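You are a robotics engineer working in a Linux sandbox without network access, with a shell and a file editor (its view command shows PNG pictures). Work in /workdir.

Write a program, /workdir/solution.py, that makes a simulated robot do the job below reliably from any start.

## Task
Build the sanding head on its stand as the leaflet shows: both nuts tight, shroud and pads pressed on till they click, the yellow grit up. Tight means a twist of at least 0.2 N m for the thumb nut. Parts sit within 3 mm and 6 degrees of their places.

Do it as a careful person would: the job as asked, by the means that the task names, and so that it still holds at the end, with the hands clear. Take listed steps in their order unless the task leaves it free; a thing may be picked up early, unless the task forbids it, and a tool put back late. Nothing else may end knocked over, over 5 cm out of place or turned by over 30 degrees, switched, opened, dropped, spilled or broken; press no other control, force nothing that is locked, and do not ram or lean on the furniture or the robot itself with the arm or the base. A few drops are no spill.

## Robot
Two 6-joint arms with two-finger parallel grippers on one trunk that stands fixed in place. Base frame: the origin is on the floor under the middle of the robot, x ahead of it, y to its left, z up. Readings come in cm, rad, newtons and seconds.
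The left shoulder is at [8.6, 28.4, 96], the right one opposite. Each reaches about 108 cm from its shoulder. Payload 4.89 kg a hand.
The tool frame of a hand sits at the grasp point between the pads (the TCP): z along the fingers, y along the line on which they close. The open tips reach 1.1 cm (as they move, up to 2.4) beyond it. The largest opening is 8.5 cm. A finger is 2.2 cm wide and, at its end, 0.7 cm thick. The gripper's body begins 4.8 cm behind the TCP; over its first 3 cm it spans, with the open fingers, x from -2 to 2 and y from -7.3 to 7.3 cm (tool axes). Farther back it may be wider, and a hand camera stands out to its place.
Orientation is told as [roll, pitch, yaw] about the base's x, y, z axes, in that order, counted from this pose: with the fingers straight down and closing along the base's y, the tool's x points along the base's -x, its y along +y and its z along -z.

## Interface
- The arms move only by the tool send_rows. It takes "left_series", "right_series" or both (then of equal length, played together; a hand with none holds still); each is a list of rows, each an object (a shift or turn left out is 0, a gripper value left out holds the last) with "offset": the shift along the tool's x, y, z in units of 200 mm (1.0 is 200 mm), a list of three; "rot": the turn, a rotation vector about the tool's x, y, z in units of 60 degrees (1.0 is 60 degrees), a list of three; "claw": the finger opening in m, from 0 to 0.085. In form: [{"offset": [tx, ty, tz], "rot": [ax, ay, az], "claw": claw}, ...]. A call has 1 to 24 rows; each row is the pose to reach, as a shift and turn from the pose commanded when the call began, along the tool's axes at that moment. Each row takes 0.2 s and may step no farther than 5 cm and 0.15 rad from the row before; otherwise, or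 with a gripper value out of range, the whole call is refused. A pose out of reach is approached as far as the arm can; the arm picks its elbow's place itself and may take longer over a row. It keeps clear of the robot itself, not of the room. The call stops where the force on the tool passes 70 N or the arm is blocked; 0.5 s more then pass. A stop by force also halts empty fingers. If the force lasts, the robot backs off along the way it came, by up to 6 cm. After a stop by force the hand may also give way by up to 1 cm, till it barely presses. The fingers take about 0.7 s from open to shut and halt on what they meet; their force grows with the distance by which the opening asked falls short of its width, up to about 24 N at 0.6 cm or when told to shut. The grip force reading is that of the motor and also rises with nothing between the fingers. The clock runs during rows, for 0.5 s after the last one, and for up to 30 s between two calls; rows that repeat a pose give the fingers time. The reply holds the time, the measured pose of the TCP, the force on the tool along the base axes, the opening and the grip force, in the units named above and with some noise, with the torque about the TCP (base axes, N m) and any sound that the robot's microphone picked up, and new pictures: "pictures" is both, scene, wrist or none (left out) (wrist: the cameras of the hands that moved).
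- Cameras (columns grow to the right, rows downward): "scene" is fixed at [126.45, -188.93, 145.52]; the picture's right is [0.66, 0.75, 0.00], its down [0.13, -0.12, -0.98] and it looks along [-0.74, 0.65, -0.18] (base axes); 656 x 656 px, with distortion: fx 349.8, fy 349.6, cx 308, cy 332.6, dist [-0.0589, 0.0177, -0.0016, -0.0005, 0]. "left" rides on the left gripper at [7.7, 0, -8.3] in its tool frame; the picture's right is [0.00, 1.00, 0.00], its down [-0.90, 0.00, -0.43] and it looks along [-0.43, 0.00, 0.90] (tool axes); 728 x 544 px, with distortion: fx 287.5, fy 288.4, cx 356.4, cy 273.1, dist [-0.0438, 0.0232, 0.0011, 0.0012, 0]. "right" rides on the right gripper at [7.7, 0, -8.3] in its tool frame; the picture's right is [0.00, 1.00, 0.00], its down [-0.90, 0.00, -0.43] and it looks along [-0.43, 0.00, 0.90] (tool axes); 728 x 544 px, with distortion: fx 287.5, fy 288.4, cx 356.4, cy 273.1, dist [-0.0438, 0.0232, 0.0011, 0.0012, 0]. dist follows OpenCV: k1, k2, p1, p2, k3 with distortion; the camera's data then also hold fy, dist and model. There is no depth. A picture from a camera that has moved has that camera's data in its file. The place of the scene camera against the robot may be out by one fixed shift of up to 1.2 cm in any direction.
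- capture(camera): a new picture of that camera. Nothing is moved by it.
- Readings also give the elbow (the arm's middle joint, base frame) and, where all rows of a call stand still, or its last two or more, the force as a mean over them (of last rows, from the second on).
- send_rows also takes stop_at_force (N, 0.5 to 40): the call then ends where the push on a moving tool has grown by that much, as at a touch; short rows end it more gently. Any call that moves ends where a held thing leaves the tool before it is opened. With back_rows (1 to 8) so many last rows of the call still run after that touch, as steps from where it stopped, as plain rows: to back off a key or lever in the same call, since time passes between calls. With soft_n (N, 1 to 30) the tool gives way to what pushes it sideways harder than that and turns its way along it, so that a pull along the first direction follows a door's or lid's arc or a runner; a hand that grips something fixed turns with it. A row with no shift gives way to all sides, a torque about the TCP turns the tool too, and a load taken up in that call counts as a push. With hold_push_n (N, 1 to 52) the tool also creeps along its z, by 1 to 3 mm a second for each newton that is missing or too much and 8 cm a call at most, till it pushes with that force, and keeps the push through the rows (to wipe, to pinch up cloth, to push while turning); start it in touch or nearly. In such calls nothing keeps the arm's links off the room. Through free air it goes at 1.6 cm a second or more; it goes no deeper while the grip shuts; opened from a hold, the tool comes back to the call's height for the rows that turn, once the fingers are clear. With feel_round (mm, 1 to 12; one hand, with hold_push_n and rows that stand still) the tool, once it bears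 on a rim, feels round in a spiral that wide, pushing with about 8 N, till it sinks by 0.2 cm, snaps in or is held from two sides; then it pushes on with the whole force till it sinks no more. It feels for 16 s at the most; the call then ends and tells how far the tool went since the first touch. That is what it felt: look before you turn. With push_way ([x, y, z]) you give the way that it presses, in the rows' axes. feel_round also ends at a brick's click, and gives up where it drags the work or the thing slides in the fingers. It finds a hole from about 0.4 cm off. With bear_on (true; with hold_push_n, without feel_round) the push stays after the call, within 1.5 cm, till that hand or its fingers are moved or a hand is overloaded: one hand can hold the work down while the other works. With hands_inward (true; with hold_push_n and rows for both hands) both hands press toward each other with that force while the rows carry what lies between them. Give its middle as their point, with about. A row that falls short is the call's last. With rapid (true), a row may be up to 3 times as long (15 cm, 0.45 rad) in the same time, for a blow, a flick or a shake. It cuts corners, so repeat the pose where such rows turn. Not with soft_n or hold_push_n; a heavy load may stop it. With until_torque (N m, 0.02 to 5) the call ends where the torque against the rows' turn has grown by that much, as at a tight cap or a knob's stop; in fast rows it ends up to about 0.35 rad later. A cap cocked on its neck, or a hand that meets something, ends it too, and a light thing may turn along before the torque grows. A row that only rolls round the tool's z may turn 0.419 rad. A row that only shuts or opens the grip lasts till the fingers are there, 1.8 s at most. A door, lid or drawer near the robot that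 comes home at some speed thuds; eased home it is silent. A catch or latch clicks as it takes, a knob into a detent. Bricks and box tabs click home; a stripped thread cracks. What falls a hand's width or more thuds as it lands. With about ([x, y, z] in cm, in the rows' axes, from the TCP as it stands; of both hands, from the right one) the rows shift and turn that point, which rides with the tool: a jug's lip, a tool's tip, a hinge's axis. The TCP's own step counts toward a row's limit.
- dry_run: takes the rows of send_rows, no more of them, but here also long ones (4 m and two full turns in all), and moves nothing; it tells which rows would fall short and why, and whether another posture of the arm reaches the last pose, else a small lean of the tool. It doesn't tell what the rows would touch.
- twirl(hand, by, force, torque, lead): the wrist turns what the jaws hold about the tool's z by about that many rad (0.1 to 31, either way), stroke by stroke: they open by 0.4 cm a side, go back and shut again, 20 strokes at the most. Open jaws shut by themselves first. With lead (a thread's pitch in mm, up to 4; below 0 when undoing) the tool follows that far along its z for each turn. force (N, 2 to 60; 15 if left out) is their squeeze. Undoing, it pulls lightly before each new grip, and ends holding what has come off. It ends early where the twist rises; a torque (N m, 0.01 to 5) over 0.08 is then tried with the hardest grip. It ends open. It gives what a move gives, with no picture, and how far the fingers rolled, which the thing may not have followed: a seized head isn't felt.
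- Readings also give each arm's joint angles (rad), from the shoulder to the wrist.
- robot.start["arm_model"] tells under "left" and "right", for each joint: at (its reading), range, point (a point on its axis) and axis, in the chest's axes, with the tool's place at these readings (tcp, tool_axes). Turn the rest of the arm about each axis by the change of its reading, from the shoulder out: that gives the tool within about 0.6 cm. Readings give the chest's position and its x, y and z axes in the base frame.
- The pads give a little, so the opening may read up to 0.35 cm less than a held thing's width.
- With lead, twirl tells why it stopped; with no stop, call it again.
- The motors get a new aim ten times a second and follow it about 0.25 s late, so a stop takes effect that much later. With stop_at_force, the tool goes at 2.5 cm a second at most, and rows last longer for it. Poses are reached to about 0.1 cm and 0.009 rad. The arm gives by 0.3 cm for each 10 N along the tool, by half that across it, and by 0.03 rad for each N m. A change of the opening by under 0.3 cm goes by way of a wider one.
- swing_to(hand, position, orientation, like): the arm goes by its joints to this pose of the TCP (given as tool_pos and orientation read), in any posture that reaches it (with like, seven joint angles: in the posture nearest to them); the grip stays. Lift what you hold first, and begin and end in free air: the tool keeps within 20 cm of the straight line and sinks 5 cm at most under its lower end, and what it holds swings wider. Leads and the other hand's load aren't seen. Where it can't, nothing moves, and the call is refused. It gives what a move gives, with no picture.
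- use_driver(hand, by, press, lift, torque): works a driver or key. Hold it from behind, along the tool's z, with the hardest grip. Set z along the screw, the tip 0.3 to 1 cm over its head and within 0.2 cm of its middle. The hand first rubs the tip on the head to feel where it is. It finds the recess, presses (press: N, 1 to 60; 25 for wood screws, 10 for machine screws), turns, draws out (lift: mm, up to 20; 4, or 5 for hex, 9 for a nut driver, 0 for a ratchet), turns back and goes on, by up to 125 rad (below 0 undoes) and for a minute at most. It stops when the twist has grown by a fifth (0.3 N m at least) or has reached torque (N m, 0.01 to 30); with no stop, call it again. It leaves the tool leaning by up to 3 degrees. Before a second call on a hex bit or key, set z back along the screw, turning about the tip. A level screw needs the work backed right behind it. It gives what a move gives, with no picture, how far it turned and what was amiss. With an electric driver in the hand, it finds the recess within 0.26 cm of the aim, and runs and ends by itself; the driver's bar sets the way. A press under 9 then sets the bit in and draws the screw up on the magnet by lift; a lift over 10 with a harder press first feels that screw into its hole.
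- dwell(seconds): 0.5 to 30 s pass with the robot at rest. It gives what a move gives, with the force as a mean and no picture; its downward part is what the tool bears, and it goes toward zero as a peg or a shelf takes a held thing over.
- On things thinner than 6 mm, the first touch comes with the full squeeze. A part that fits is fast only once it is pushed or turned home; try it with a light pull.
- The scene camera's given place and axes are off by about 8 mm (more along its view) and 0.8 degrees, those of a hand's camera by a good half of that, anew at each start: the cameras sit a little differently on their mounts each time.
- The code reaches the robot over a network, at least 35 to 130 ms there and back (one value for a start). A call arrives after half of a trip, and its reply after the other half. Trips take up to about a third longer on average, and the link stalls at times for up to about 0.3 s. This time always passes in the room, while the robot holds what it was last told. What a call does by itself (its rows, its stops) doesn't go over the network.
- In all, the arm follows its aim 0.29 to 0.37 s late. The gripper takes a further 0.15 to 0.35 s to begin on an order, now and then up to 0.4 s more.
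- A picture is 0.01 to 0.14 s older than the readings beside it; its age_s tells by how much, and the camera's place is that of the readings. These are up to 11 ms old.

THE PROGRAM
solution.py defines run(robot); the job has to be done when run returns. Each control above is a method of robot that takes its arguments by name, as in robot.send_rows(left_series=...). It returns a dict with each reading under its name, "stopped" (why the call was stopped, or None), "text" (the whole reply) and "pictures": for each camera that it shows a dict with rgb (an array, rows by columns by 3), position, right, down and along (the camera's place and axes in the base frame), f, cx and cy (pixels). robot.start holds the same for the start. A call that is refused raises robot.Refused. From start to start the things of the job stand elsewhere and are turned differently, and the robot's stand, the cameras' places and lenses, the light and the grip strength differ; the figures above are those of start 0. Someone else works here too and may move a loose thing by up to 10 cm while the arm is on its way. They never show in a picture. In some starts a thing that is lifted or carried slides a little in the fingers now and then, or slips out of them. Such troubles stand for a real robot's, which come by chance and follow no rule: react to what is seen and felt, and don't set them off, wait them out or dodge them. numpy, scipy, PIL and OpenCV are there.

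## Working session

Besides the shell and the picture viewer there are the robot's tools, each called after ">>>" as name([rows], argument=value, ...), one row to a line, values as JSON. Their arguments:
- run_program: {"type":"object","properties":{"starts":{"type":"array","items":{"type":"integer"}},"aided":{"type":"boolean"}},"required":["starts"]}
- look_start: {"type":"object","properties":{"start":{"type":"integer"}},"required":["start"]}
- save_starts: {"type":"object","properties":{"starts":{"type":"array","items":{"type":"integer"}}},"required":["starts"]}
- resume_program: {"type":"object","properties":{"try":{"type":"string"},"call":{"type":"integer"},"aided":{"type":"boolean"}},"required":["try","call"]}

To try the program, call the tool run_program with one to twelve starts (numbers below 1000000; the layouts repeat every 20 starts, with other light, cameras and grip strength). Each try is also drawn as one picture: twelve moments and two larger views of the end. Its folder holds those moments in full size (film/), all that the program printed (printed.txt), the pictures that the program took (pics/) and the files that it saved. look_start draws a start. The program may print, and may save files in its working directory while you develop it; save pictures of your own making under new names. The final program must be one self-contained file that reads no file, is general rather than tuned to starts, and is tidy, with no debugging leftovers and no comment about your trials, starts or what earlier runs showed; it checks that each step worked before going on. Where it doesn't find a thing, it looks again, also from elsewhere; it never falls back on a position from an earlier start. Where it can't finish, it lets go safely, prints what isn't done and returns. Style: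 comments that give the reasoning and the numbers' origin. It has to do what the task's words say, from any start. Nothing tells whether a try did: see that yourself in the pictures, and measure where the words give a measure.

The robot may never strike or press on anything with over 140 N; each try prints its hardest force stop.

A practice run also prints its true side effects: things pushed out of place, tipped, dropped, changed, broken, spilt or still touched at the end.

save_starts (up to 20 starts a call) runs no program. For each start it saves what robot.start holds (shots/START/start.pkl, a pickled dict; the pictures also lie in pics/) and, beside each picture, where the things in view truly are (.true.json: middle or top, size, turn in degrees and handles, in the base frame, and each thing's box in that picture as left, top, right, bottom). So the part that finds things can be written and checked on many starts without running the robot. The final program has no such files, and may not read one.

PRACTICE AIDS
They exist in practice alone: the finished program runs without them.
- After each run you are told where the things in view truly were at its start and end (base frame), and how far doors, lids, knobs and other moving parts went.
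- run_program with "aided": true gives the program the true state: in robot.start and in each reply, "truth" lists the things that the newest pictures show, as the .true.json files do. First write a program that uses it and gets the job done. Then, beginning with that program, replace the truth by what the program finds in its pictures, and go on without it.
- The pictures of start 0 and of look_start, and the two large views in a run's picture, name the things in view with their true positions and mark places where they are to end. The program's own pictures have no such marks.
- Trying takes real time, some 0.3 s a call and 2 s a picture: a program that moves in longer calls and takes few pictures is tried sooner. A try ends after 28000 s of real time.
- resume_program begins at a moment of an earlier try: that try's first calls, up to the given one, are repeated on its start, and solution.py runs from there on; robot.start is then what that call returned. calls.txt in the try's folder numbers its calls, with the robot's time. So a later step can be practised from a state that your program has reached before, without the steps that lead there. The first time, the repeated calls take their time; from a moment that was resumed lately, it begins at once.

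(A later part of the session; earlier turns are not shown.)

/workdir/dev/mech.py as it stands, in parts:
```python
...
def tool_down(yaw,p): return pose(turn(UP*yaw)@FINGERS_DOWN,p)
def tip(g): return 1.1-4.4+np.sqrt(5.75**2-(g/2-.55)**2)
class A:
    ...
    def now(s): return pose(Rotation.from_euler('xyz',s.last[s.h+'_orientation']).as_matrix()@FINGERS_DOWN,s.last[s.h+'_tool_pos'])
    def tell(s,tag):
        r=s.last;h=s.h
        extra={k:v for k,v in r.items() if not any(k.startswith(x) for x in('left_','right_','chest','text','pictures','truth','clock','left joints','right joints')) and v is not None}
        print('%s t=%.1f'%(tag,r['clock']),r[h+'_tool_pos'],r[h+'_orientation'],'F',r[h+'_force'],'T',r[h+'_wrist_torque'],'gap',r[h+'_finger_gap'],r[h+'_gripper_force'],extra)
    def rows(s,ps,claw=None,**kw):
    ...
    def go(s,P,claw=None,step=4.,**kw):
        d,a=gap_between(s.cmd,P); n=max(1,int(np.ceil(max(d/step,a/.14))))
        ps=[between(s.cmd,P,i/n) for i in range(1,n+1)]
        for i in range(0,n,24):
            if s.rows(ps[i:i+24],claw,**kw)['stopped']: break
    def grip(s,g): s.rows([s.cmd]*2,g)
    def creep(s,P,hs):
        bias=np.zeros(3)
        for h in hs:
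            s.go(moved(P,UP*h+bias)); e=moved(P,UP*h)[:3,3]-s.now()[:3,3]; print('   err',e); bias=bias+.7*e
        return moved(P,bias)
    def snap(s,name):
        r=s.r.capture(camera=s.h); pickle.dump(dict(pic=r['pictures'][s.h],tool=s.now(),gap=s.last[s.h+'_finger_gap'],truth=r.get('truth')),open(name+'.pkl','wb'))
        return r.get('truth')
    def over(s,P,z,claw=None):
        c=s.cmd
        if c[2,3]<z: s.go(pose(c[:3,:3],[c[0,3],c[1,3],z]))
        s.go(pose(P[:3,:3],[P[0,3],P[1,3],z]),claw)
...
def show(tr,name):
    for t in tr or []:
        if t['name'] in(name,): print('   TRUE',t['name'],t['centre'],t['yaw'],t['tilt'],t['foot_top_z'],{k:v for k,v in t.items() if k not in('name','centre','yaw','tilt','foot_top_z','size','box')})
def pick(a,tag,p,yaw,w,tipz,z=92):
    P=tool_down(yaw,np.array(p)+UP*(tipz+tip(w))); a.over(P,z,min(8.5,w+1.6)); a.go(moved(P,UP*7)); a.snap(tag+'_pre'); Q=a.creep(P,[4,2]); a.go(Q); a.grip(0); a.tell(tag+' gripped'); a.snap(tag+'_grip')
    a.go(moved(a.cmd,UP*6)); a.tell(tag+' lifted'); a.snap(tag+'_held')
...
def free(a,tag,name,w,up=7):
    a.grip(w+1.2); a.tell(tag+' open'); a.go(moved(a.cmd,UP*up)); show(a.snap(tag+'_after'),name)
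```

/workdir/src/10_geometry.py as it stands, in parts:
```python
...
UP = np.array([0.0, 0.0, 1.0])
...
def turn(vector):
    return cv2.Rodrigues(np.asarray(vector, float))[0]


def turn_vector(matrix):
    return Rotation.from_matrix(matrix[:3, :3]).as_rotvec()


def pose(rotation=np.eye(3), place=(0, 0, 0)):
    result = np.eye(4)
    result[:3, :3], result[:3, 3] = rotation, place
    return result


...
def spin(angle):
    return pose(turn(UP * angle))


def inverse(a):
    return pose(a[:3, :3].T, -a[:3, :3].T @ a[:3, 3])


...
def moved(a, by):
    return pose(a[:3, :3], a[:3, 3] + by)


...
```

View /workdir/pics/m1.png

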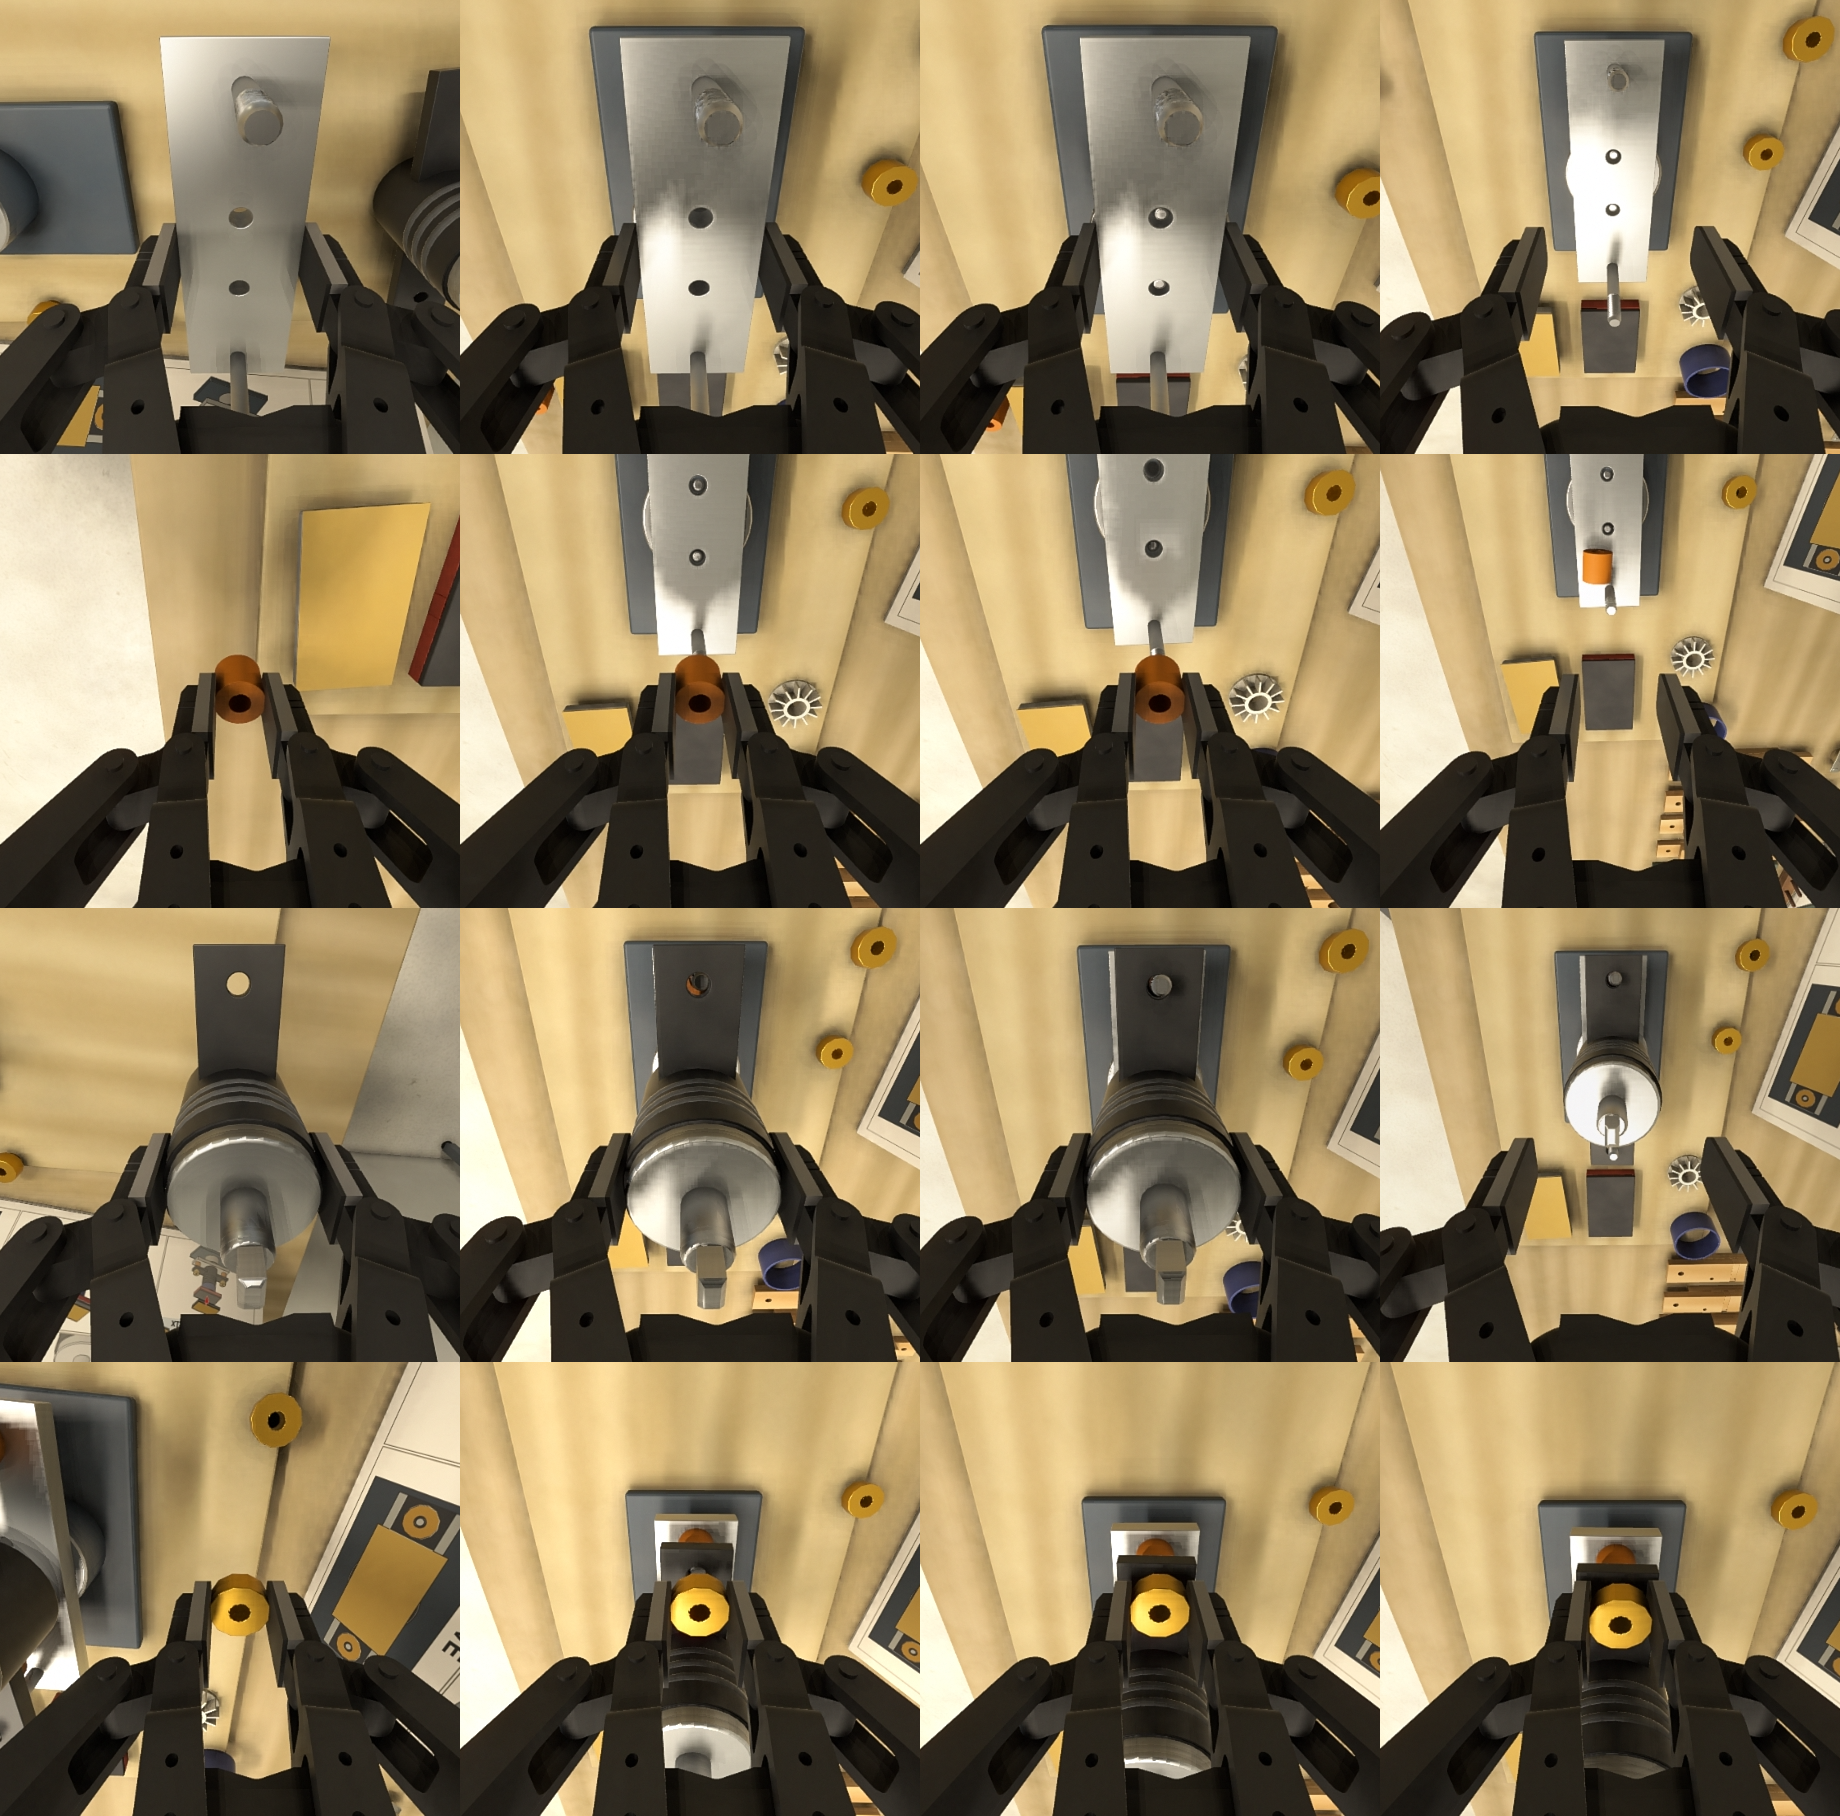

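```bash
cd /workdir; cat >> dev/mech.py <<'E'
def short(r): return (r['stopped'] or '')[:150]
def put2(a,tag,name,p,yaw,w,tipz,entry,z,force=2,over=.15):
    P=tool_down(yaw,np.array(p)+UP*(tipz+tip(w))); a.over(P,z); Q=a.creep(P,[entry+2,entry+1.3,entry+.8,entry+.3]); show(a.snap(tag+'_above'),name)
    for i in range(4):
        a.go(moved(Q,-UP*over),step=.1,stop_at_force=force); a.tell(tag+' down'); print('   short',a.now()[2,3]-P[2,3],'lat',(a.now()-P)[:2,3])
        if a.now()[2,3]-P[2,3]<.12: break
    show(a.snap(tag+'_in'),name)
    return P
E
sed -i "s/extra={k:v for k,v in r.items() if not any(k.startswith(x) for x in(/extra={k:str(v)[:170].replace('the force on the tool changed by as much as was asked; the commanded pose now lies on the row\\\\'s line, as far along as the tool got','FORCE') for k,v in r.items() if not any(k.startswith(x) for x in('stopped in',/" dev/mech.py
cat > dev/exp5.py <<'E'
def run(robot):
    L=A(robot,'left'); R=A(robot,'right')
    R.go(tool_down(0,[45,-45,105]))
    pick(L,'plate',[48.39,19.39,75.2],np.radians(44.85),5,.25)
    put2(L,'plate','adapter plate',S+UP*4,Y,5,.25,1,92); free(L,'plate','adapter plate',5)
    pick(L,'buf0',[42.04,-.83,74],Y,2.2,.7)
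    put2(L,'buf0','rubber buffer',S+UP*5.2-6.5*U,Y,2.2,.7,4.6,94,over=0); free(L,'buf0','rubber buffer',2.2)
    pick(L,'buf1',[64.8,-17.5,74],Y+np.pi/2,2.2,.7)
    put2(L,'buf1','rubber buffer',S+UP*5.2+6.5*U,Y,2.2,.7,4.6,94,over=0); free(L,'buf1','rubber buffer',2.2)
    pick(L,'motor',[40.75,28.58,75.2],np.radians(50.95),5.8,4.8,96)
    put2(L,'motor','air motor',S+UP*5.4,Y,5.8,4.8,2.4,97,force=4); free(L,'motor','air motor',5.8)
    pick(L,'nut0',[66.48,17.14,75.2],np.radians(-144+180+15-90),2.5,.6,97)
    put2(L,'nut0','thumb nut',S+UP*8-6.5*U,Y,2.5,.6,1.8,97,force=3)
E
cat src/10_geometry.py dev/mech.py dev/exp5.py > solution.py; python3 -c "import solution"
```

```text
(no output)
```

>>> run_program(starts=[6], aided=true)

```text
start 6: the program ran to its end; ended at 154 s after 128 calls; force stops 0; side effects: head nut0 is still touched; picture: runs/006_start6/film.png
truly, at the start (base frame, cm): adapter plate middle [48.4, 19.4, 78.1], turned 45.0 degrees; air motor middle [40.8, 28.6, 80.6], turned 51.0 degrees; rubber buffer middle [42.1, -0.8, 75.1], turned 28.0 degrees; rubber buffer middle [64.8, -17.5, 75.1], turned 62.0 degrees; dust fan middle [76.8, 4.2, 75.8], turned -11.0 degrees; thumb nut middle [66.5, 17.2, 76.0], turned -144.0 degrees; thumb nut middle [62.0, 23.3, 76.0], turned -166.0 degrees; dust shroud middle [85.1, -1.3, 76.5], turned 9.0 degrees; backing pad middle [73.5, -5.7, 75.9], turned -45.0 degrees; abrasive pad middle [67.5, -11.7, 76.5], turned -45.0 degrees; leaflet middle [71.6, 37.1, 87.3], turned -53.0 degrees; wrist stand middle [59.0, 8.8, 77.7], turned -45.0 degrees; sanding head kit board middle [59.0, 8.8, 75.0], turned -45.0 degrees
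truly, at the end (base frame, cm): adapter plate middle [59.1, 8.8, 82.1], turned -45.0 degrees; air motor middle [59.0, 8.8, 86.2], turned -45.0 degrees; rubber buffer middle [54.5, 13.4, 81.5], turned 26.0 degrees; rubber buffer middle [63.6, 4.2, 81.5], turned -28.0 degrees; dust fan middle [76.8, 4.2, 75.8], turned -11.0 degrees; thumb nut middle [54.5, 13.4, 84.9], turned -151.0 degrees; thumb nut middle [62.0, 23.3, 76.0], turned -166.0 degrees; dust shroud middle [85.1, -1.3, 76.5], turned 9.0 degrees; backing pad middle [73.5, -5.7, 75.9], turned -45.0 degrees; abrasive pad middle [67.5, -11.7, 76.5], turned -45.0 degrees; wrist stand middle [59.0, 8.8, 77.7], turned -45.0 degrees; sanding head kit board middle [59.0, 8.8, 75.0], turned -45.0 degrees; leaflet middle [71.6, 37.1, 87.3], turned -53.0 degrees; sander head middle [73.9, 2.6, 50.7], turned to -0.0 degrees (shut 0.0, open 70.0)
truly, parts that move: sander head turns from 0 (shut) to 70 (open) degrees: -0 at the start, -0 to -0 on the way, -0 at the end; forearm link turns from 0 (shut) to 90 (open) degrees: -0 at the start, -0 to -0 on the way, -0 at the end
pped in row 7 (left hand): FORCE'}
   short 2.3721432946392156 lat [0.09 0.04]
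motor down t=123.0 [59.07, 8.77, 87.96] [0.004, -0.004, -0.787] F [-0.1, -0.2, -2.8] T [-0.09, -0.08, -0.01] gap 5.79 35.4 {'stopped': 'stopped in row 22 (left hand): FORCE'}
   short 0.6121432946392105 lat [ 0.06 -0.02]
motor down t=124.5 [59.08, 8.78, 87.96] [0.0, -0.004, -0.787] F [0.1, 0.7, -2.3] T [-0.06, -0.03, 0.02] gap 5.79 35.2 {'stopped': 'stopped in row 5 (left hand): FORCE'}
   short 0.6121432946392105 lat [ 0.07 -0.01]
motor down t=126.1 [59.05, 8.74, 87.96] [0.004, -0.001, -0.785] F [-0.6, 1.3, -3.4] T [-0.01, -0.04, 0.01] gap 5.79 35.3 {'stopped': 'stopped in row 5 (left hand): FORCE'}
   short 0.6121432946392105 lat [ 0.04 -0.05]
   TRUE air motor [59.1, 8.7, 86.8] -45.0 0 [81.4, 92.2] {}
motor open t=127.8 [59.12, 8.61, 87.98] [-0.004, 0.005, -0.786] F [0.4, -0.2, 0.4] T [0.03, -0.04, 0.0] gap 7.05 0.0 {}
   TRUE air motor [59.0, 8.8, 86.2] -44.0 0 [80.8, 91.6] {}
   err [ 0.01   0.19  -0.033]
   err [ 0.     0.02  -0.013]
nut0 gripped t=137.8 [66.56, 17.26, 78.13] [-0.005, 0.006, -0.679] F [1.1, 0.9, 0.2] T [0.03, 0.01, -0.02] gap 2.47 35.3 {}
nut0 lifted t=139.0 [66.54, 17.14, 84.12] [-0.005, 0.006, -0.679] F [-0.8, -0.1, -0.8] T [0.01, 0.0, -0.01] gap 2.47 35.7 {}
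   err [0.104 0.086 0.047]
   err [ 0.074 -0.014  0.017]
   err [0.064 0.016 0.077]
   err [ 0.004 -0.124 -0.013]
   TRUE thumb nut [54.5, 13.5, 86.2] -151.0 1 [85.4, 87.0] {}
   TRUE thumb nut [62.0, 23.3, 76.0] -166.0 0 [75.2, 76.8] {}
nut0 down t=148.8 [54.4, 13.45, 87.84] [0.003, 0.002, -0.786] F [0.0, -0.7, -1.0] T [-0.01, 0.02, 0.01] gap 2.47 36.0 {'stopped': 'stopped in row 9 (left hand): FORCE'}
   short 1.6327677460961922 lat [-0.014  0.064]
nut0 down t=151.7 [54.46, 13.43, 87.06] [0.0, 0.002, -0.784] F [0.2, 1.0, 0.2] T [-0.06, 0.11, 0.01] gap 2.47 35.5 {'stopped': 'stopped in row 12 (left hand): FORCE'}
   short 0.8527677460961911 lat [0.046 0.044]
nut0 down t=153.0 [54.46, 13.43, 87.06] [0.0, 0.002, -0.784] F [0.2, -0.1, 0.7] T [-0.03, 0.1, 0.01] gap 2.47 35.6 {'stopped': 'stopped in row 4 (left hand): FORCE'}
   short 0.8527677460961911 lat [0.046 0.044]
nut0 down t=154.3 [54.46, 13.43, 87.06] [0.0, 0.002, -0.785] F [-0.8, 1.3, 0.4] T [-0.08, 0.06, -0.01] gap 2.47 35.9 {'stopped': 'stopped in row 3 (left hand): FORCE'}
   short 0.8527677460961911 lat [0.046 0.044]
   TRUE thumb nut [54.5, 13.4, 84.9] -151.0 0 [84.1, 85.7] {}
   TRUE thumb nut [62.0, 23.3, 76.0] -166.0 0 [75.2, 76.8] {}
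```

```bash
cd /workdir; grep -v "err\|gripped\|lifted\|76.2\]" runs/006_start6/printed.txt | head -42| cut -c1-250
```

```text
   TRUE adapter plate [59.0, 8.8, 83.4] -45.0 0 [80.5, 86.3] {}
plate down t=23.4 [58.99, 8.84, 82.36] [0.0, -0.004, -0.785] F [-0.1, 1.0, -4.3] T [-0.02, -0.01, -0.01] gap 4.99 35.0 {'stopped': 'stopped in row 7 (left hand): FORCE'}
   short 0.8007486654805831 lat [-0.02  0.05]
plate down t=25.1 [58.98, 8.83, 82.13] [0.0, -0.004, -0.785] F [0.2, 0.7, -2.8] T [0.01, -0.01, -0.01] gap 4.99 35.6 {'stopped': 'stopped in row 6 (left hand): FORCE'}
   short 0.5707486654805791 lat [-0.03  0.04]
plate down t=26.2 [58.96, 8.84, 82.14] [0.002, -0.004, -0.787] F [2.0, 1.1, -3.9] T [0.03, -0.02, -0.03] gap 4.99 35.7 {'stopped': 'stopped in row 2 (left hand): FORCE'}
   short 0.5807486654805842 lat [-0.05  0.05]
plate down t=27.5 [58.98, 8.83, 82.04] [0.0, -0.003, -0.785] F [0.1, 0.7, -2.9] T [0.0, -0.03, 0.02] gap 4.99 35.8 {'stopped': 'stopped in row 4 (left hand): FORCE'}
   short 0.4807486654805899 lat [-0.03  0.04]
   TRUE adapter plate [59.0, 8.8, 82.6] -45.0 0 [79.7, 85.5] {}
plate open t=29.2 [58.89, 8.78, 82.15] [0.003, 0.005, -0.785] F [-0.2, -1.0, 0.1] T [0.01, -0.03, 0.01] gap 6.26 0.1 {}
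   TRUE adapter plate [59.0, 8.8, 82.1] -45.0 0 [79.2, 85.0] {}
   TRUE rubber buffer [54.3, 13.5, 86.5] 28.0 0 [85.3, 87.6] {}
buf0 down t=50.0 [54.27, 13.5, 88.11] [0.003, -0.004, -0.785] F [0.6, 0.8, 1.0] T [0.02, 0.02, 0.0] gap 2.06 35.7 {'stopped': 'stopped in row 7 (left hand): FORCE'}
   short 4.586364791498326 lat [-0.144  0.114]
buf0 down t=51.3 [54.38, 13.47, 88.0] [0.003, -0.004, -0.785] F [0.9, -0.1, 1.0] T [-0.02, 0.0, 0.0] gap 2.06 35.7 {'stopped': 'stopped in row 4 (left hand): FORCE'}
   short 4.476364791498327 lat [-0.034  0.084]
buf0 down t=52.7 [54.38, 13.45, 87.93] [0.002, -0.004, -0.785] F [-0.6, -0.5, -1.0] T [-0.03, 0.0, 0.01] gap 2.06 35.6 {'stopped': 'stopped in row 4 (left hand): FORCE'}
   short 4.4063647914983335 lat [-0.034  0.064]
buf0 down t=62.8 [54.39, 13.26, 83.68] [0.0, 0.005, -0.785] F [0.3, -0.1, -0.2] T [0.01, -0.03, 0.02] gap 2.06 35.3 {}
   short 0.1563647914983335 lat [-0.024 -0.126]
   TRUE rubber buffer [54.3, 13.3, 81.7] 28.0 0 [80.6, 82.8] {}
buf0 open t=64.5 [54.38, 13.26, 83.67] [0.0, 0.005, -0.785] F [0.1, 0.6, 0.6] T [-0.02, 0.0, -0.02] gap 3.38 0.0 {}
   TRUE rubber buffer [54.3, 13.3, 81.5] 27.0 0 [80.4, 82.6] {}
   TRUE rubber buffer [54.3, 13.3, 81.5] 27.0 0 [80.4, 82.6] {}
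   TRUE rubber buffer [63.6, 4.2, 86.6] -28.0 1 [85.5, 87.7] {}
buf1 down t=88.6 [63.66, 4.24, 87.93] [-0.004, -0.006, -0.784] F [0.1, -0.1, -0.3] T [0.02, -0.02, 0.05] gap 2.2 35.9 {'stopped': 'stopped in row 8 (left hand): FORCE'}
   short 4.4063647914983335 lat [0.054 0.046]
buf1 down t=89.9 [63.66, 4.25, 87.92] [-0.004, -0.006, -0.784] F [0.2, 1.2, -0.6] T [0.03, 0.01, -0.02] gap 2.2 36.0 {'stopped': 'stopped in row 3 (left hand): FORCE'}
   short 4.396364791498328 lat [0.054 0.056]
buf1 down t=91.2 [63.65, 4.26, 87.91] [-0.004, -0.006, -0.784] F [-0.4, 1.6, 0.3] T [0.01, 0.0, -0.01] gap 2.2 36.2 {'stopped': 'stopped in row 4 (left hand): FORCE'}
   short 4.386364791498323 lat [0.044 0.066]
buf1 down t=92.5 [63.64, 4.26, 87.88] [-0.004, -0.006, -0.784] F [0.5, 1.4, -1.1] T [0.03, -0.01, 0.0] gap 2.2 35.9 {'stopped': 'stopped in row 3 (left hand): FORCE'}
   short 4.356364791498322 lat [0.034 0.066]
   TRUE rubber buffer [54.3, 13.3, 81.5] 27.0 0 [80.4, 82.6] {}
   TRUE rubber buffer [63.7, 4.2, 86.0] -28.0 0 [84.9, 87.1] {}
buf1 open t=94.2 [63.7, 4.32, 87.88] [-0.004, -0.006, -0.784] F [-0.3, -0.2, -0.1] T [-0.02, 0.03, -0.03] gap 3.35 0.1 {}
   TRUE rubber buffer [54.3, 13.3, 81.5] 27.0 0 [80.4, 82.6] {}
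   TRUE rubber buffer [63.6, 4.3, 81.5] -28.0 0 [80.4, 82.6] {}
   TRUE air motor [59.1, 8.8, 88.9] -44.0 0 [83.5, 94.4] {}
motor down t=118.0 [59.1, 8.83, 89.72] [0.007, 0.002, -0.782] F [0.2, -0.4, -5.0] T [0.05, 0.0, 0.02] gap 5.79 35.3 {'stopped': 'stopped in row 7 (left hand): FORCE'}
   short 2.3721432946392156 lat [0.09 0.04]
```

```bash
cd /workdir; cat > dev/exp6.py <<'E'
def run(robot):
    L=A(robot,'left'); L.tell('start')
    L.last=robot.dwell(seconds=.5); L.cmd=L.now(); L.tell('dw')
    C=L.cmd.copy()
    L.rows([L.cmd]*5,hold_push_n=4); L.tell('push')
    for i in range(3):
        L.go(L.cmd@spin(.5 if i==0 else 1.0),hold_push_n=3); L.tell('turn')
        L.grip(3.3); L.go(pose(C[:3,:3]@turn(UP*-.5),[C[0,3],C[1,3],L.cmd[2,3]])); L.grip(0); L.tell('regrip'); show(L.snap('a%d'%i),'thumb nut')
    L.go(L.cmd@spin(.5),hold_push_n=3)
    for i in range(3):
        L.last=robot.twirl(hand='left',by=6.28,force=20,torque=.3,lead=1.5); L.cmd=L.now(); L.tell('twirl'); tr=L.snap('b%d'%i); show(tr,'thumb nut'); show(tr,'air motor'); show(tr,'wrist stand')
    print(L.last['text'])
E
cat src/10_geometry.py dev/mech.py dev/exp6.py > solution.py; tail -2 runs/006_start6/calls.txt
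```

```text
127 154.3 s send_rows
128 154.3 s capture
```

>>> resume_program(try="006_start6", call=127, aided=true)

```text
start 6: the program ran to its end; ended at 275 s after 24 calls; force stops 0; side effects: none; picture: runs/007_start6/film.png
truly, at the start (base frame, cm): adapter plate middle [48.4, 19.4, 78.1], turned 45.0 degrees; air motor middle [40.8, 28.6, 80.6], turned 51.0 degrees; rubber buffer middle [42.1, -0.8, 75.1], turned 28.0 degrees; rubber buffer middle [64.8, -17.5, 75.1], turned 62.0 degrees; dust fan middle [76.8, 4.2, 75.8], turned -11.0 degrees; thumb nut middle [66.5, 17.2, 76.0], turned -144.0 degrees; thumb nut middle [62.0, 23.3, 76.0], turned -166.0 degrees; dust shroud middle [85.1, -1.3, 76.5], turned 9.0 degrees; backing pad middle [73.5, -5.7, 75.9], turned -45.0 degrees; abrasive pad middle [67.5, -11.7, 76.5], turned -45.0 degrees; leaflet middle [71.6, 37.1, 87.3], turned -53.0 degrees; wrist stand middle [59.0, 8.8, 77.7], turned -45.0 degrees; sanding head kit board middle [59.0, 8.8, 75.0], turned -45.0 degrees
truly, at the end (base frame, cm): adapter plate middle [59.0, 8.8, 82.1], turned -45.0 degrees; air motor middle [59.1, 8.8, 86.2], turned -45.0 degrees; rubber buffer middle [54.5, 13.4, 81.5], turned 26.0 degrees; rubber buffer middle [63.6, 4.2, 81.5], turned -29.0 degrees; dust fan middle [76.8, 4.2, 75.8], turned -11.0 degrees; thumb nut middle [54.5, 13.4, 84.5], turned 29.0 degrees; thumb nut middle [62.0, 23.3, 76.0], turned -166.0 degrees; dust shroud middle [85.1, -1.4, 76.5], turned 9.0 degrees; backing pad middle [73.5, -5.7, 75.9], turned -45.0 degrees; abrasive pad middle [67.5, -11.7, 76.5], turned -45.0 degrees; wrist stand middle [59.0, 8.8, 77.7], turned -45.0 degrees; sanding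 head kit board middle [59.0, 8.8, 75.0], turned -45.0 degrees; leaflet middle [71.6, 37.1, 87.3], turned -53.0 degrees; sander head middle [73.9, 2.6, 50.7], turned to -0.0 degrees (shut 0.0, open 70.0)
truly, parts that move: sander head turns from 0 (shut) to 70 (open) degrees: -0 at the start, -0 to -0 on the way, -0 at the end; forearm link turns from 0 (shut) to 90 (open) degrees: -0 at the start, -0 to -0 on the way, -0 at the end
2 36.0 {}
   TRUE thumb nut [54.5, 13.4, 84.9] 122.0 0 [84.1, 85.7] {}
   TRUE thumb nut [62.0, 23.3, 76.0] -166.0 0 [75.2, 76.8] {}
turn t=175.0 [54.48, 13.42, 86.8] [0.0, 0.004, -1.286] F [0.0, -0.7, 2.7] T [-0.02, 0.01, 0.01] gap 2.52 35.4 {}
regrip t=180.3 [54.45, 13.41, 86.71] [0.0, 0.004, -0.284] F [0.0, 0.6, -0.5] T [0.0, -0.03, 0.01] gap 2.55 35.7 {}
   TRUE thumb nut [54.5, 13.4, 84.9] 67.0 0 [84.1, 85.7] {}
   TRUE thumb nut [62.0, 23.3, 76.0] -166.0 0 [75.2, 76.8] {}
twirl t=212.2 [54.46, 13.41, 86.79] [-0.009, 0.005, -0.782] F [-0.9, 0.7, 0.4] T [-0.02, -0.03, -0.01] gap 3.88 0.1 {'fingers rolled': '6.283', 'strokes': '4'}
   TRUE thumb nut [54.5, 13.4, 84.8] 38.0 0 [84.0, 85.6] {}
   TRUE thumb nut [62.0, 23.3, 76.0] -166.0 0 [75.2, 76.8] {}
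   TRUE air motor [59.0, 8.8, 86.2] -45.0 0 [80.8, 91.6] {}
   TRUE wrist stand [59.0, 8.8, 77.7] -45.0 0 [75.2, 80.2] {}
twirl t=243.7 [54.47, 13.39, 86.77] [-0.009, 0.005, -0.78] F [0.0, 0.1, -0.5] T [-0.01, 0.03, 0.02] gap 3.97 0.0 {'fingers rolled': '6.283', 'strokes': '4'}
   TRUE thumb nut [54.5, 13.4, 84.6] 35.0 0 [83.8, 85.4] {}
   TRUE thumb nut [62.0, 23.3, 76.0] -166.0 0 [75.2, 76.8] {}
   TRUE air motor [59.1, 8.8, 86.2] -45.0 0 [80.8, 91.6] {}
   TRUE wrist stand [59.0, 8.8, 77.7] -45.0 0 [75.2, 80.2] {}
twirl t=274.4 [54.46, 13.4, 86.7] [-0.017, 0.005, -0.773] F [0.1, -0.2, -1.0] T [0.0, 0.01, -0.03] gap 3.88 0.1 {'fingers rolled': '6.283', 'strokes': '4'}
   TRUE thumb nut [54.5, 13.4, 84.5] 29.0 0 [83.7, 85.3] {}
   TRUE thumb nut [62.0, 23.3, 76.0] -166.0 0 [75.2, 76.8] {}
   TRUE air motor [59.1, 8.8, 86.2] -45.0 0 [80.8, 91.6] {}
   TRUE wrist stand [59.0, 8.8, 77.7] -45.0 0 [75.2, 80.2] {}
clock: 274.4
left_tool_pos: [54.46, 13.4, 86.7]
left_orientation: [-0.017, 0.005, -0.773]
left_force: [0.1, -0.2, -1.0]
left_mean force: [-0.08, -0.11, -0.1]
left_wrist_torque: [0.0, 0.01, -0.03]
left_finger_gap: 3.88
left_gripper_force: 0.1
left_joint angles: [0.286, 0.351, 0.0, 1.908, 2.244, 1.557, -0.487]
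left_elbow: [19.94, 37.11, 135.99]
right_tool_pos: [45.05, -44.96, 105.03]
right_orientation: [0.0, 0.0, 0.0]
right_force: [0.3, 1.1, -0.8]
right_mean force: [-0.03, 0.03, 0.16]
right_wrist_torque: [0.0, 0.01, 0.0]
right_finger_gap: 8.52
right_gripper_force: 0.0
right_joint angles: [-0.424, -0.278, 0.0, 2.044, 1.766, 1.571, -0.424]
right_elbow: [-4.41, -36.52, 136.9]
chest position: [-0.01, 0.0, 96.0]
chest axes: [[1.0, 0.0, 0.0], [0.0, 1.0, 0.0], [0.0, 0.0, 1.0]]
fingers rolled: 6.283
strokes: 4
```

```bash
cd /workdir; head -8 runs/007_start6/printed.txt | cut -c1-200; tail -2 runs/007_start6/calls.txt; cat > dev/exp7.py <<'E'
def run(robot):
    L=A(robot,'left'); R=A(robot,'right'); L.tell('start')
    import time
    t0=time.time()
    for i in range(3):
        L.last=robot.twirl(hand='left',by=12,force=20,torque=.3,lead=1.25); L.cmd=L.now(); L.tell('twirl'); tr=L.snap('b%d'%i); show(tr,'thumb nut'); show(tr,'air motor'); show(tr,'wrist stand'); print(time.time()-t0)
        if L.last['stopped'] or float(L.last['fingers rolled'])<11: break
    print(L.last['text'][-400:])
    L.grip(0); L.tell('grip')
    for i in range(2):
        L.go(L.cmd@spin(.4),step=.1,until_torque=.35) if 0 else L.rows([L.cmd@spin(.02*k) for k in range(1,21)],until_torque=.4); L.tell('torque'); tr=L.snap('c%d'%i); show(tr,'thumb nut'); show(tr,'air motor'); show(tr,'wrist stand')
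        L.grip(3.5); L.go(tool_down(Y,L.cmd[:3,3])); L.grip(0)
    L.grip(3.7); L.go(moved(L.cmd,UP*9)); L.snap('done0')
    pick(L,'nut1',[62.0,23.3,75.2],np.radians(-166+180+15-90),2.5,.6,97)
    put2(L,'nut1','thumb nut',S+UP*8.2+6.5*U+[.03,0,0],Y,2.5,.6,1.6,99,force=3)
E
cat src/10_geometry.py dev/mech.py dev/exp7.py > solution.py
```

```text
start t=154.3 [54.44, 13.45, 87.06] [0.0, 0.002, -0.785] F [0.7, 0.8, 0.1] T [-0.08, 0.08, 0.02] gap 2.49 35.7 {'stopped': 'stopped in row 3 (left hand): FORCE', 'arm_model': "{'left': {'at': [-0.1001
dw t=155.3 [54.44, 13.45, 87.06] [0.0, 0.002, -0.785] F [0.6, 0.1, 0.3] T [-0.07, 0.06, 0.01] gap 2.49 35.9 {}
push t=157.1 [54.44, 13.45, 87.06] [0.0, 0.002, -0.785] F [-0.5, 0.4, 3.3] T [-0.01, 0.07, 0.01] gap 2.49 36.2 {}
turn t=158.7 [54.46, 13.46, 87.05] [0.0, 0.002, -1.285] F [-0.5, -0.1, 2.2] T [0.03, 0.02, 0.04] gap 2.49 35.9 {}
regrip t=164.2 [54.45, 13.42, 86.93] [0.002, 0.002, -0.286] F [1.0, -0.3, 0.7] T [-0.01, -0.04, 0.05] gap 2.62 35.4 {}
   TRUE thumb nut [54.5, 13.4, 84.9] 180.0 0 [84.1, 85.7] {}
   TRUE thumb nut [62.0, 23.3, 76.0] -166.0 0 [75.2, 76.8] {}
turn t=166.7 [54.44, 13.41, 86.91] [0.002, 0.0, -1.286] F [-0.2, 0.7, 2.6] T [0.0, 0.02, 0.0] gap 2.62 35.6 {}
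150 274.4 s twirl
151 274.5 s capture
```

>>> resume_program(try="007_start6", call=150, aided=true)

```text
start 6: the program ran to its end; ended at 367 s after 39 calls; force stops 0; side effects: head nut1 is still touched; picture: runs/008_start6/film.png
truly, at the start (base frame, cm): adapter plate middle [48.4, 19.4, 78.1], turned 45.0 degrees; air motor middle [40.8, 28.6, 80.6], turned 51.0 degrees; rubber buffer middle [42.1, -0.8, 75.1], turned 28.0 degrees; rubber buffer middle [64.8, -17.5, 75.1], turned 62.0 degrees; dust fan middle [76.8, 4.2, 75.8], turned -11.0 degrees; thumb nut middle [66.5, 17.2, 76.0], turned -144.0 degrees; thumb nut middle [62.0, 23.3, 76.0], turned -166.0 degrees; dust shroud middle [85.1, -1.3, 76.5], turned 9.0 degrees; backing pad middle [73.5, -5.7, 75.9], turned -45.0 degrees; abrasive pad middle [67.5, -11.7, 76.5], turned -45.0 degrees; leaflet middle [71.6, 37.1, 87.3], turned -53.0 degrees; wrist stand middle [59.0, 8.8, 77.7], turned -45.0 degrees; sanding head kit board middle [59.0, 8.8, 75.0], turned -45.0 degrees
truly, at the end (base frame, cm): adapter plate middle [59.0, 8.7, 82.1], turned -45.0 degrees; air motor middle [59.0, 8.6, 86.2], turned -45.0 degrees; rubber buffer middle [63.6, 4.1, 81.5], turned -29.0 degrees; dust fan middle [76.8, 4.2, 75.8], turned -10.0 degrees; thumb nut middle [63.6, 4.1, 84.9], turned -152.0 degrees; dust shroud middle [85.1, -1.4, 76.5], turned 9.0 degrees; backing pad middle [73.5, -5.7, 75.9], turned -45.0 degrees; abrasive pad middle [67.5, -11.7, 76.5], turned -45.0 degrees; wrist stand middle [59.0, 8.7, 77.7], turned -45.0 degrees; sanding head kit board middle [59.0, 8.8, 75.0], turned -45.0 degrees; leaflet middle [71.6, 37.1, 87.3], turned -53.0 degrees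; door rail middle [96.7, -2.6, 74.9], turned 45.0 degrees; sander head middle [73.9, 2.6, 50.7], turned to -0.0 degrees (shut 0.0, open 70.0); door rail middle [102.0, -8.0, 74.9], turned 45.0 degrees
truly, parts that move: sander head turns from 0 (shut) to 70 (open) degrees: -0 at the start, -0 to -0 on the way, -0 at the end; forearm link turns from 0 (shut) to 90 (open) degrees: -0 at the start, -0 to -0 on the way, -0 at the end
d: the arm has no room for the strokes
grip t=314.9 [54.08, 13.32, 86.91] [0.0, -0.014, -3.019] F [0.7, -1.3, 0.2] T [-0.02, -0.02, -0.03] gap 2.48 35.4 {}
torque t=319.7 [54.01, 13.3, 86.93] [-0.01, -0.018, 2.921] F [0.8, 8.4, 1.6] T [0.12, -0.05, 0.05] gap 2.48 36.1 {'left hand out of reach, approached as far as the arm can': 'row 20 (row 20: joint 6 at its end (1 is at the shoulder); short by 0.3 cm and 0.052 rad)'}
   TRUE thumb nut [54.3, 13.2, 84.5] -119.0 1 [83.7, 85.3] {}
   TRUE thumb nut [62.0, 23.2, 76.0] -166.0 0 [75.2, 76.8] {}
   TRUE air motor [59.1, 8.7, 86.2] -44.0 0 [80.8, 91.7] {}
   TRUE wrist stand [59.1, 8.8, 77.7] -45.0 0 [75.2, 80.2] {}
torque t=332.9 [54.2, 13.23, 87.11] [0.012, -0.004, -1.18] F [4.8, 7.6, 1.5] T [0.24, -0.14, 0.04] gap 2.62 35.4 {}
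   TRUE thumb nut [54.3, 13.2, 84.5] -125.0 1 [83.7, 85.3] {}
   TRUE thumb nut [62.0, 23.2, 76.0] -166.0 0 [75.2, 76.8] {}
   TRUE air motor [59.0, 8.6, 86.2] -44.0 1 [80.8, 91.7] {}
   TRUE wrist stand [59.0, 8.8, 77.7] -45.0 0 [75.2, 80.2] {}
   err [-0.01  -0.18  -0.213]
   err [0.11  0.09  0.157]
nut1 gripped t=350.6 [61.94, 23.14, 78.11] [0.003, 0.002, -1.061] F [-0.3, -0.3, -0.2] T [0.04, -0.01, 0.0] gap 2.49 35.7 {}
nut1 lifted t=351.8 [61.85, 23.06, 84.22] [0.002, 0.002, -1.061] F [-0.9, 0.3, -0.2] T [-0.03, 0.03, -0.03] gap 2.49 35.3 {}
   err [-0.074 -0.026 -0.053]
   err [-0.124 -0.006  0.107]
   err [-0.064 -0.056 -0.003]
   err [-0.024 -0.086 -0.073]
   TRUE thumb nut [54.3, 13.2, 84.4] -125.0 0 [83.6, 85.2] {}
   TRUE thumb nut [63.6, 4.3, 86.3] -152.0 1 [85.4, 87.1] {}
nut1 down t=363.4 [63.6, 4.1, 87.04] [0.002, -0.002, -0.78] F [0.6, -0.2, 1.0] T [0.0, 0.01, 0.0] gap 2.49 35.5 {'stopped': 'stopped in row 16 (left hand): FORCE'}
   short 0.6327677460961922 lat [-0.036 -0.094]
nut1 down t=364.6 [63.6, 4.1, 87.04] [0.002, -0.002, -0.78] F [0.0, 0.1, 0.6] T [0.03, -0.08, 0.02] gap 2.49 36.1 {'stopped': 'stopped in row 3 (left hand): FORCE'}
   short 0.6327677460961922 lat [-0.036 -0.094]
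nut1 down t=365.9 [63.62, 4.11, 87.04] [0.002, -0.002, -0.78] F [0.2, 0.2, 0.1] T [0.01, -0.06, 0.02] gap 2.49 35.2 {'stopped': 'stopped in row 4 (left hand): FORCE'}
   short 0.6327677460961922 lat [-0.016 -0.084]
nut1 down t=367.3 [63.62, 4.11, 87.04] [0.002, -0.002, -0.784] F [0.0, -0.3, -0.7] T [0.03, -0.06, 0.01] gap 2.49 36.2 {'stopped': 'stopped in row 4 (left hand): FORCE'}
   short 0.6327677460961922 lat [-0.016 -0.084]
   TRUE thumb nut [63.6, 4.1, 84.9] -152.0 0 [84.1, 85.7] {}
```

```bash
cd /workdir; grep -v "err\|76.8\]" runs/008_start6/printed.txt | head -42| cut -c1-400; tail -3 runs/008_start6/calls.txt
```

```text
start t=274.4 [54.45, 13.41, 86.7] [-0.018, 0.005, -0.773] F [0.4, 0.6, -0.2] T [0.01, -0.01, -0.01] gap 3.87 0.1 {'fingers rolled': '6.283', 'strokes': '4', 'arm_model': "{'left': {'at': [-0.10018, -0.11467, 0.0, 1.79856, 1.68407, 1.5708, -0.10018], 'range': [[-2.96706, 2.96706], [-1.65806, 1.95477], [0.0, 0.0], [0.03491, 2.86234], [-1.151"}
twirl t=313.7 [54.08, 13.31, 86.91] [0.0, -0.014, -3.019] F [1.5, -1.3, 0.8] T [-0.05, -0.03, -0.02] gap 2.48 35.7 {'stopped': 'the arm has no room for the strokes', 'fingers rolled': '2.147', 'strokes': '5'}
   TRUE thumb nut [54.4, 13.4, 84.5] -100.0 0 [83.7, 85.3] {}
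   TRUE air motor [59.1, 8.7, 86.2] -45.0 0 [80.8, 91.6] {}
   TRUE wrist stand [59.1, 8.8, 77.7] -45.0 0 [75.2, 80.2] {}
45.22110104560852
ht_force: [-0.3, 0.7, -0.7]
right_wrist_torque: [0.03, -0.02, -0.01]
right_finger_gap: 8.52
right_gripper_force: 0.1
right_joint angles: [-0.424, -0.278, 0.0, 2.044, 1.766, 1.571, -0.424]
right_elbow: [-4.11, -36.77, 137.1]
chest position: [-0.01, 0.0, 96.0]
chest axes: [[1.0, 0.0, 0.0], [0.0, 1.0, 0.0], [0.0, 0.0, 1.0]]
fingers rolled: 2.147
strokes: 5
stopped: the arm has no room for the strokes
grip t=314.9 [54.08, 13.32, 86.91] [0.0, -0.014, -3.019] F [0.7, -1.3, 0.2] T [-0.02, -0.02, -0.03] gap 2.48 35.4 {}
torque t=319.7 [54.01, 13.3, 86.93] [-0.01, -0.018, 2.921] F [0.8, 8.4, 1.6] T [0.12, -0.05, 0.05] gap 2.48 36.1 {'left hand out of reach, approached as far as the arm can': 'row 20 (row 20: joint 6 at its end (1 is at the shoulder); short by 0.3 cm and 0.052 rad)'}
   TRUE thumb nut [54.3, 13.2, 84.5] -119.0 1 [83.7, 85.3] {}
   TRUE air motor [59.1, 8.7, 86.2] -44.0 0 [80.8, 91.7] {}
   TRUE wrist stand [59.1, 8.8, 77.7] -45.0 0 [75.2, 80.2] {}
torque t=332.9 [54.2, 13.23, 87.11] [0.012, -0.004, -1.18] F [4.8, 7.6, 1.5] T [0.24, -0.14, 0.04] gap 2.62 35.4 {}
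   TRUE thumb nut [54.3, 13.2, 84.5] -125.0 1 [83.7, 85.3] {}
   TRUE air motor [59.0, 8.6, 86.2] -44.0 1 [80.8, 91.7] {}
   TRUE wrist stand [59.0, 8.8, 77.7] -45.0 0 [75.2, 80.2] {}
nut1 gripped t=350.6 [61.94, 23.14, 78.11] [0.003, 0.002, -1.061] F [-0.3, -0.3, -0.2] T [0.04, -0.01, 0.0] gap 2.49 35.7 {}
nut1 lifted t=351.8 [61.85, 23.06, 84.22] [0.002, 0.002, -1.061] F [-0.9, 0.3, -0.2] T [-0.03, 0.03, -0.03] gap 2.49 35.3 {}
   TRUE thumb nut [54.3, 13.2, 84.4] -125.0 0 [83.6, 85.2] {}
   TRUE thumb nut [63.6, 4.3, 86.3] -152.0 1 [85.4, 87.1] {}
nut1 down t=363.4 [63.6, 4.1, 87.04] [0.002, -0.002, -0.78] F [0.6, -0.2, 1.0] T [0.0, 0.01, 0.0] gap 2.49 35.5 {'stopped': 'stopped in row 16 (left hand): FORCE'}
   short 0.6327677460961922 lat [-0.036 -0.094]
nut1 down t=364.6 [63.6, 4.1, 87.04] [0.002, -0.002, -0.78] F [0.0, 0.1, 0.6] T [0.03, -0.08, 0.02] gap 2.49 36.1 {'stopped': 'stopped in row 3 (left hand): FORCE'}
   short 0.6327677460961922 lat [-0.036 -0.094]
nut1 down t=365.9 [63.62, 4.11, 87.04] [0.002, -0.002, -0.78] F [0.2, 0.2, 0.1] T [0.01, -0.06, 0.02] gap 2.49 35.2 {'stopped': 'stopped in row 4 (left hand): FORCE'}
   short 0.6327677460961922 lat [-0.016 -0.084]
nut1 down t=367.3 [63.62, 4.11, 87.04] [0.002, -0.002, -0.784] F [0.0, -0.3, -0.7] T [0.03, -0.06, 0.01] gap 2.49 36.2 {'stopped': 'stopped in row 4 (left hand): FORCE'}
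   short 0.6327677460961922 lat [-0.016 -0.084]
   TRUE thumb nut [63.6, 4.1, 84.9] -152.0 0 [84.1, 85.7] {}
187 365.9 s send_rows
188 367.3 s send_rows
189 367.4 s capture
```

```bash
cd /workdir; cat >> dev/mech.py <<'E'
def rawrows(a,items,**kw):
    out=[]
    for P,c in items:
        d=inverse(a.cmd)@P; out.append({'offset':(d[:3,3]/20).tolist(),'rot':(turn_vector(d)/(np.pi/3)).tolist(),'claw':c/100})
    a.last=a.r.send_rows(**{a.h+'_series':out},**kw); a.cmd=items[-1][0]
    if a.last['stopped']: a.cmd=a.now()
def tighten(a,C,n_fast):
    # C: hand over the nut at the middle of its stroke, gripping
    H=np.pi/4; dz=.125/4
    a.cmd=a.cmd; a.go(C@spin(H)); z=0
    def stroke(z,g):
        B=moved(C,-UP*z)
        return [(B@spin(H),3.3)]+[(B@spin(H-k*H/2),3.3) for k in range(1,5)]+[(B@spin(-H),3.3),(B@spin(-H),g)],[(moved(B,-UP*dz*k/4)@spin(-H+k*H/2),g) for k in range(1,5)]+[(moved(B,-UP*dz)@spin(H),g)]
    for i in range(n_fast//2):
        p,q=stroke(z,0); z+=dz; p2,q2=stroke(z,0); z+=dz
        rawrows(a,p+q+p2+q2); a.tell('fast')
        if i%3==0: show(a.snap('s'),'thumb nut')
    hit=0
    for i in range(14):
        p,q=stroke(z,0); z+=dz
        rawrows(a,p); a.tell('  reg'); B=a.cmd
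        rawrows(a,[(moved(B,-UP*dz*k/8)@spin(k*H/4),0) for k in range(1,9)],until_torque=.3); a.tell('slow'); tr=a.snap('s'); show(tr,'thumb nut')
        if a.last['stopped']:
            a.last=a.r.dwell(seconds=.5); a.tell('dwell')
            show(tr,'wrist stand'); show(tr,'air motor'); hit+=1
            a.grip(3.3); a.go(moved(C,-UP*z)@spin(H))
            if hit==2: break
    a.grip(3.5); a.go(moved(C,-UP*z)); a.go(moved(a.cmd,UP*10))
E
cat > dev/exp8.py <<'E'
def run(robot):
    L=A(robot,'left'); R=A(robot,'right'); L.tell('start')
    L.rows([L.cmd]*4,hold_push_n=3); L.tell('push')
    tighten(L,tool_down(Y,L.now()[:3,3]),16); L.snap('done1')
    P=tool_down(Y,[54.35,13.25,83.6+.7+tip(2.5)]); L.over(P,99,3.6); L.go(L.creep(P,[4,2])); L.grip(0); L.tell('nut0')
    tighten(L,L.now(),2); show(L.snap('done0'),'air motor')
    S=np.array([59.0,8.7,75.2])
    pick(L,'fan',[76.75,4.17,75.2],np.radians(-11-30),4.55,.2,99)
    put2(L,'fan','dust fan',S+UP*13.4,Y,4.55,.2,3.1,100,force=4); free(L,'fan','dust fan',4.55)
    L.over(tool_down(0,[45,45,100]),105)
    pick(R,'shroud',[85.1,-1.35,75.2],np.radians(0),6,.8,95)
    put2(R,'shroud','dust shroud',S+UP*12.9,Y+np.pi/2,6,.8,3.6,101,force=4)
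    for f in (8,15,25,35):
        R.rows([R.cmd]*6,hold_push_n=f); R.tell('push %d'%f); show(R.snap('shroud_p'),'dust shroud')
        if 'click' in R.last['text']: print(R.last['text'][-300:]); break
    free(R,'shroud','dust shroud',6)
    pick(R,'back',[73.52,-5.7,75.2],Y,5.8,.3,101)
    put2(R,'back','backing pad',S+UP*15.5,Y,5.8,.3,1,101,force=4)
    for f in (8,15,25,35):
        R.rows([R.cmd]*6,hold_push_n=f); R.tell('push %d'%f); show(R.snap('back_p'),'backing pad')
        if 'click' in R.last['text']: break
    free(R,'back','backing pad',5.8)
    pick(R,'abr',[67.5,-11.7,76],Y,5.8,.1,101)
    put2(R,'abr','abrasive pad',S+UP*17,Y,5.8,.1,.3,101,force=4)
    for f in (8,15,25,35):
        R.rows([R.cmd]*6,hold_push_n=f); R.tell('push %d'%f); show(R.snap('abr_p'),'abrasive pad')
        if 'click' in R.last['text']: break
    free(R,'abr','abrasive pad',5.8)
E
sed -i "s/'stopped in',/'stopped in','arm_model',/" dev/mech.py; cat src/10_geometry.py dev/mech.py dev/exp8.py > solution.py
```

```text
(no output)
```

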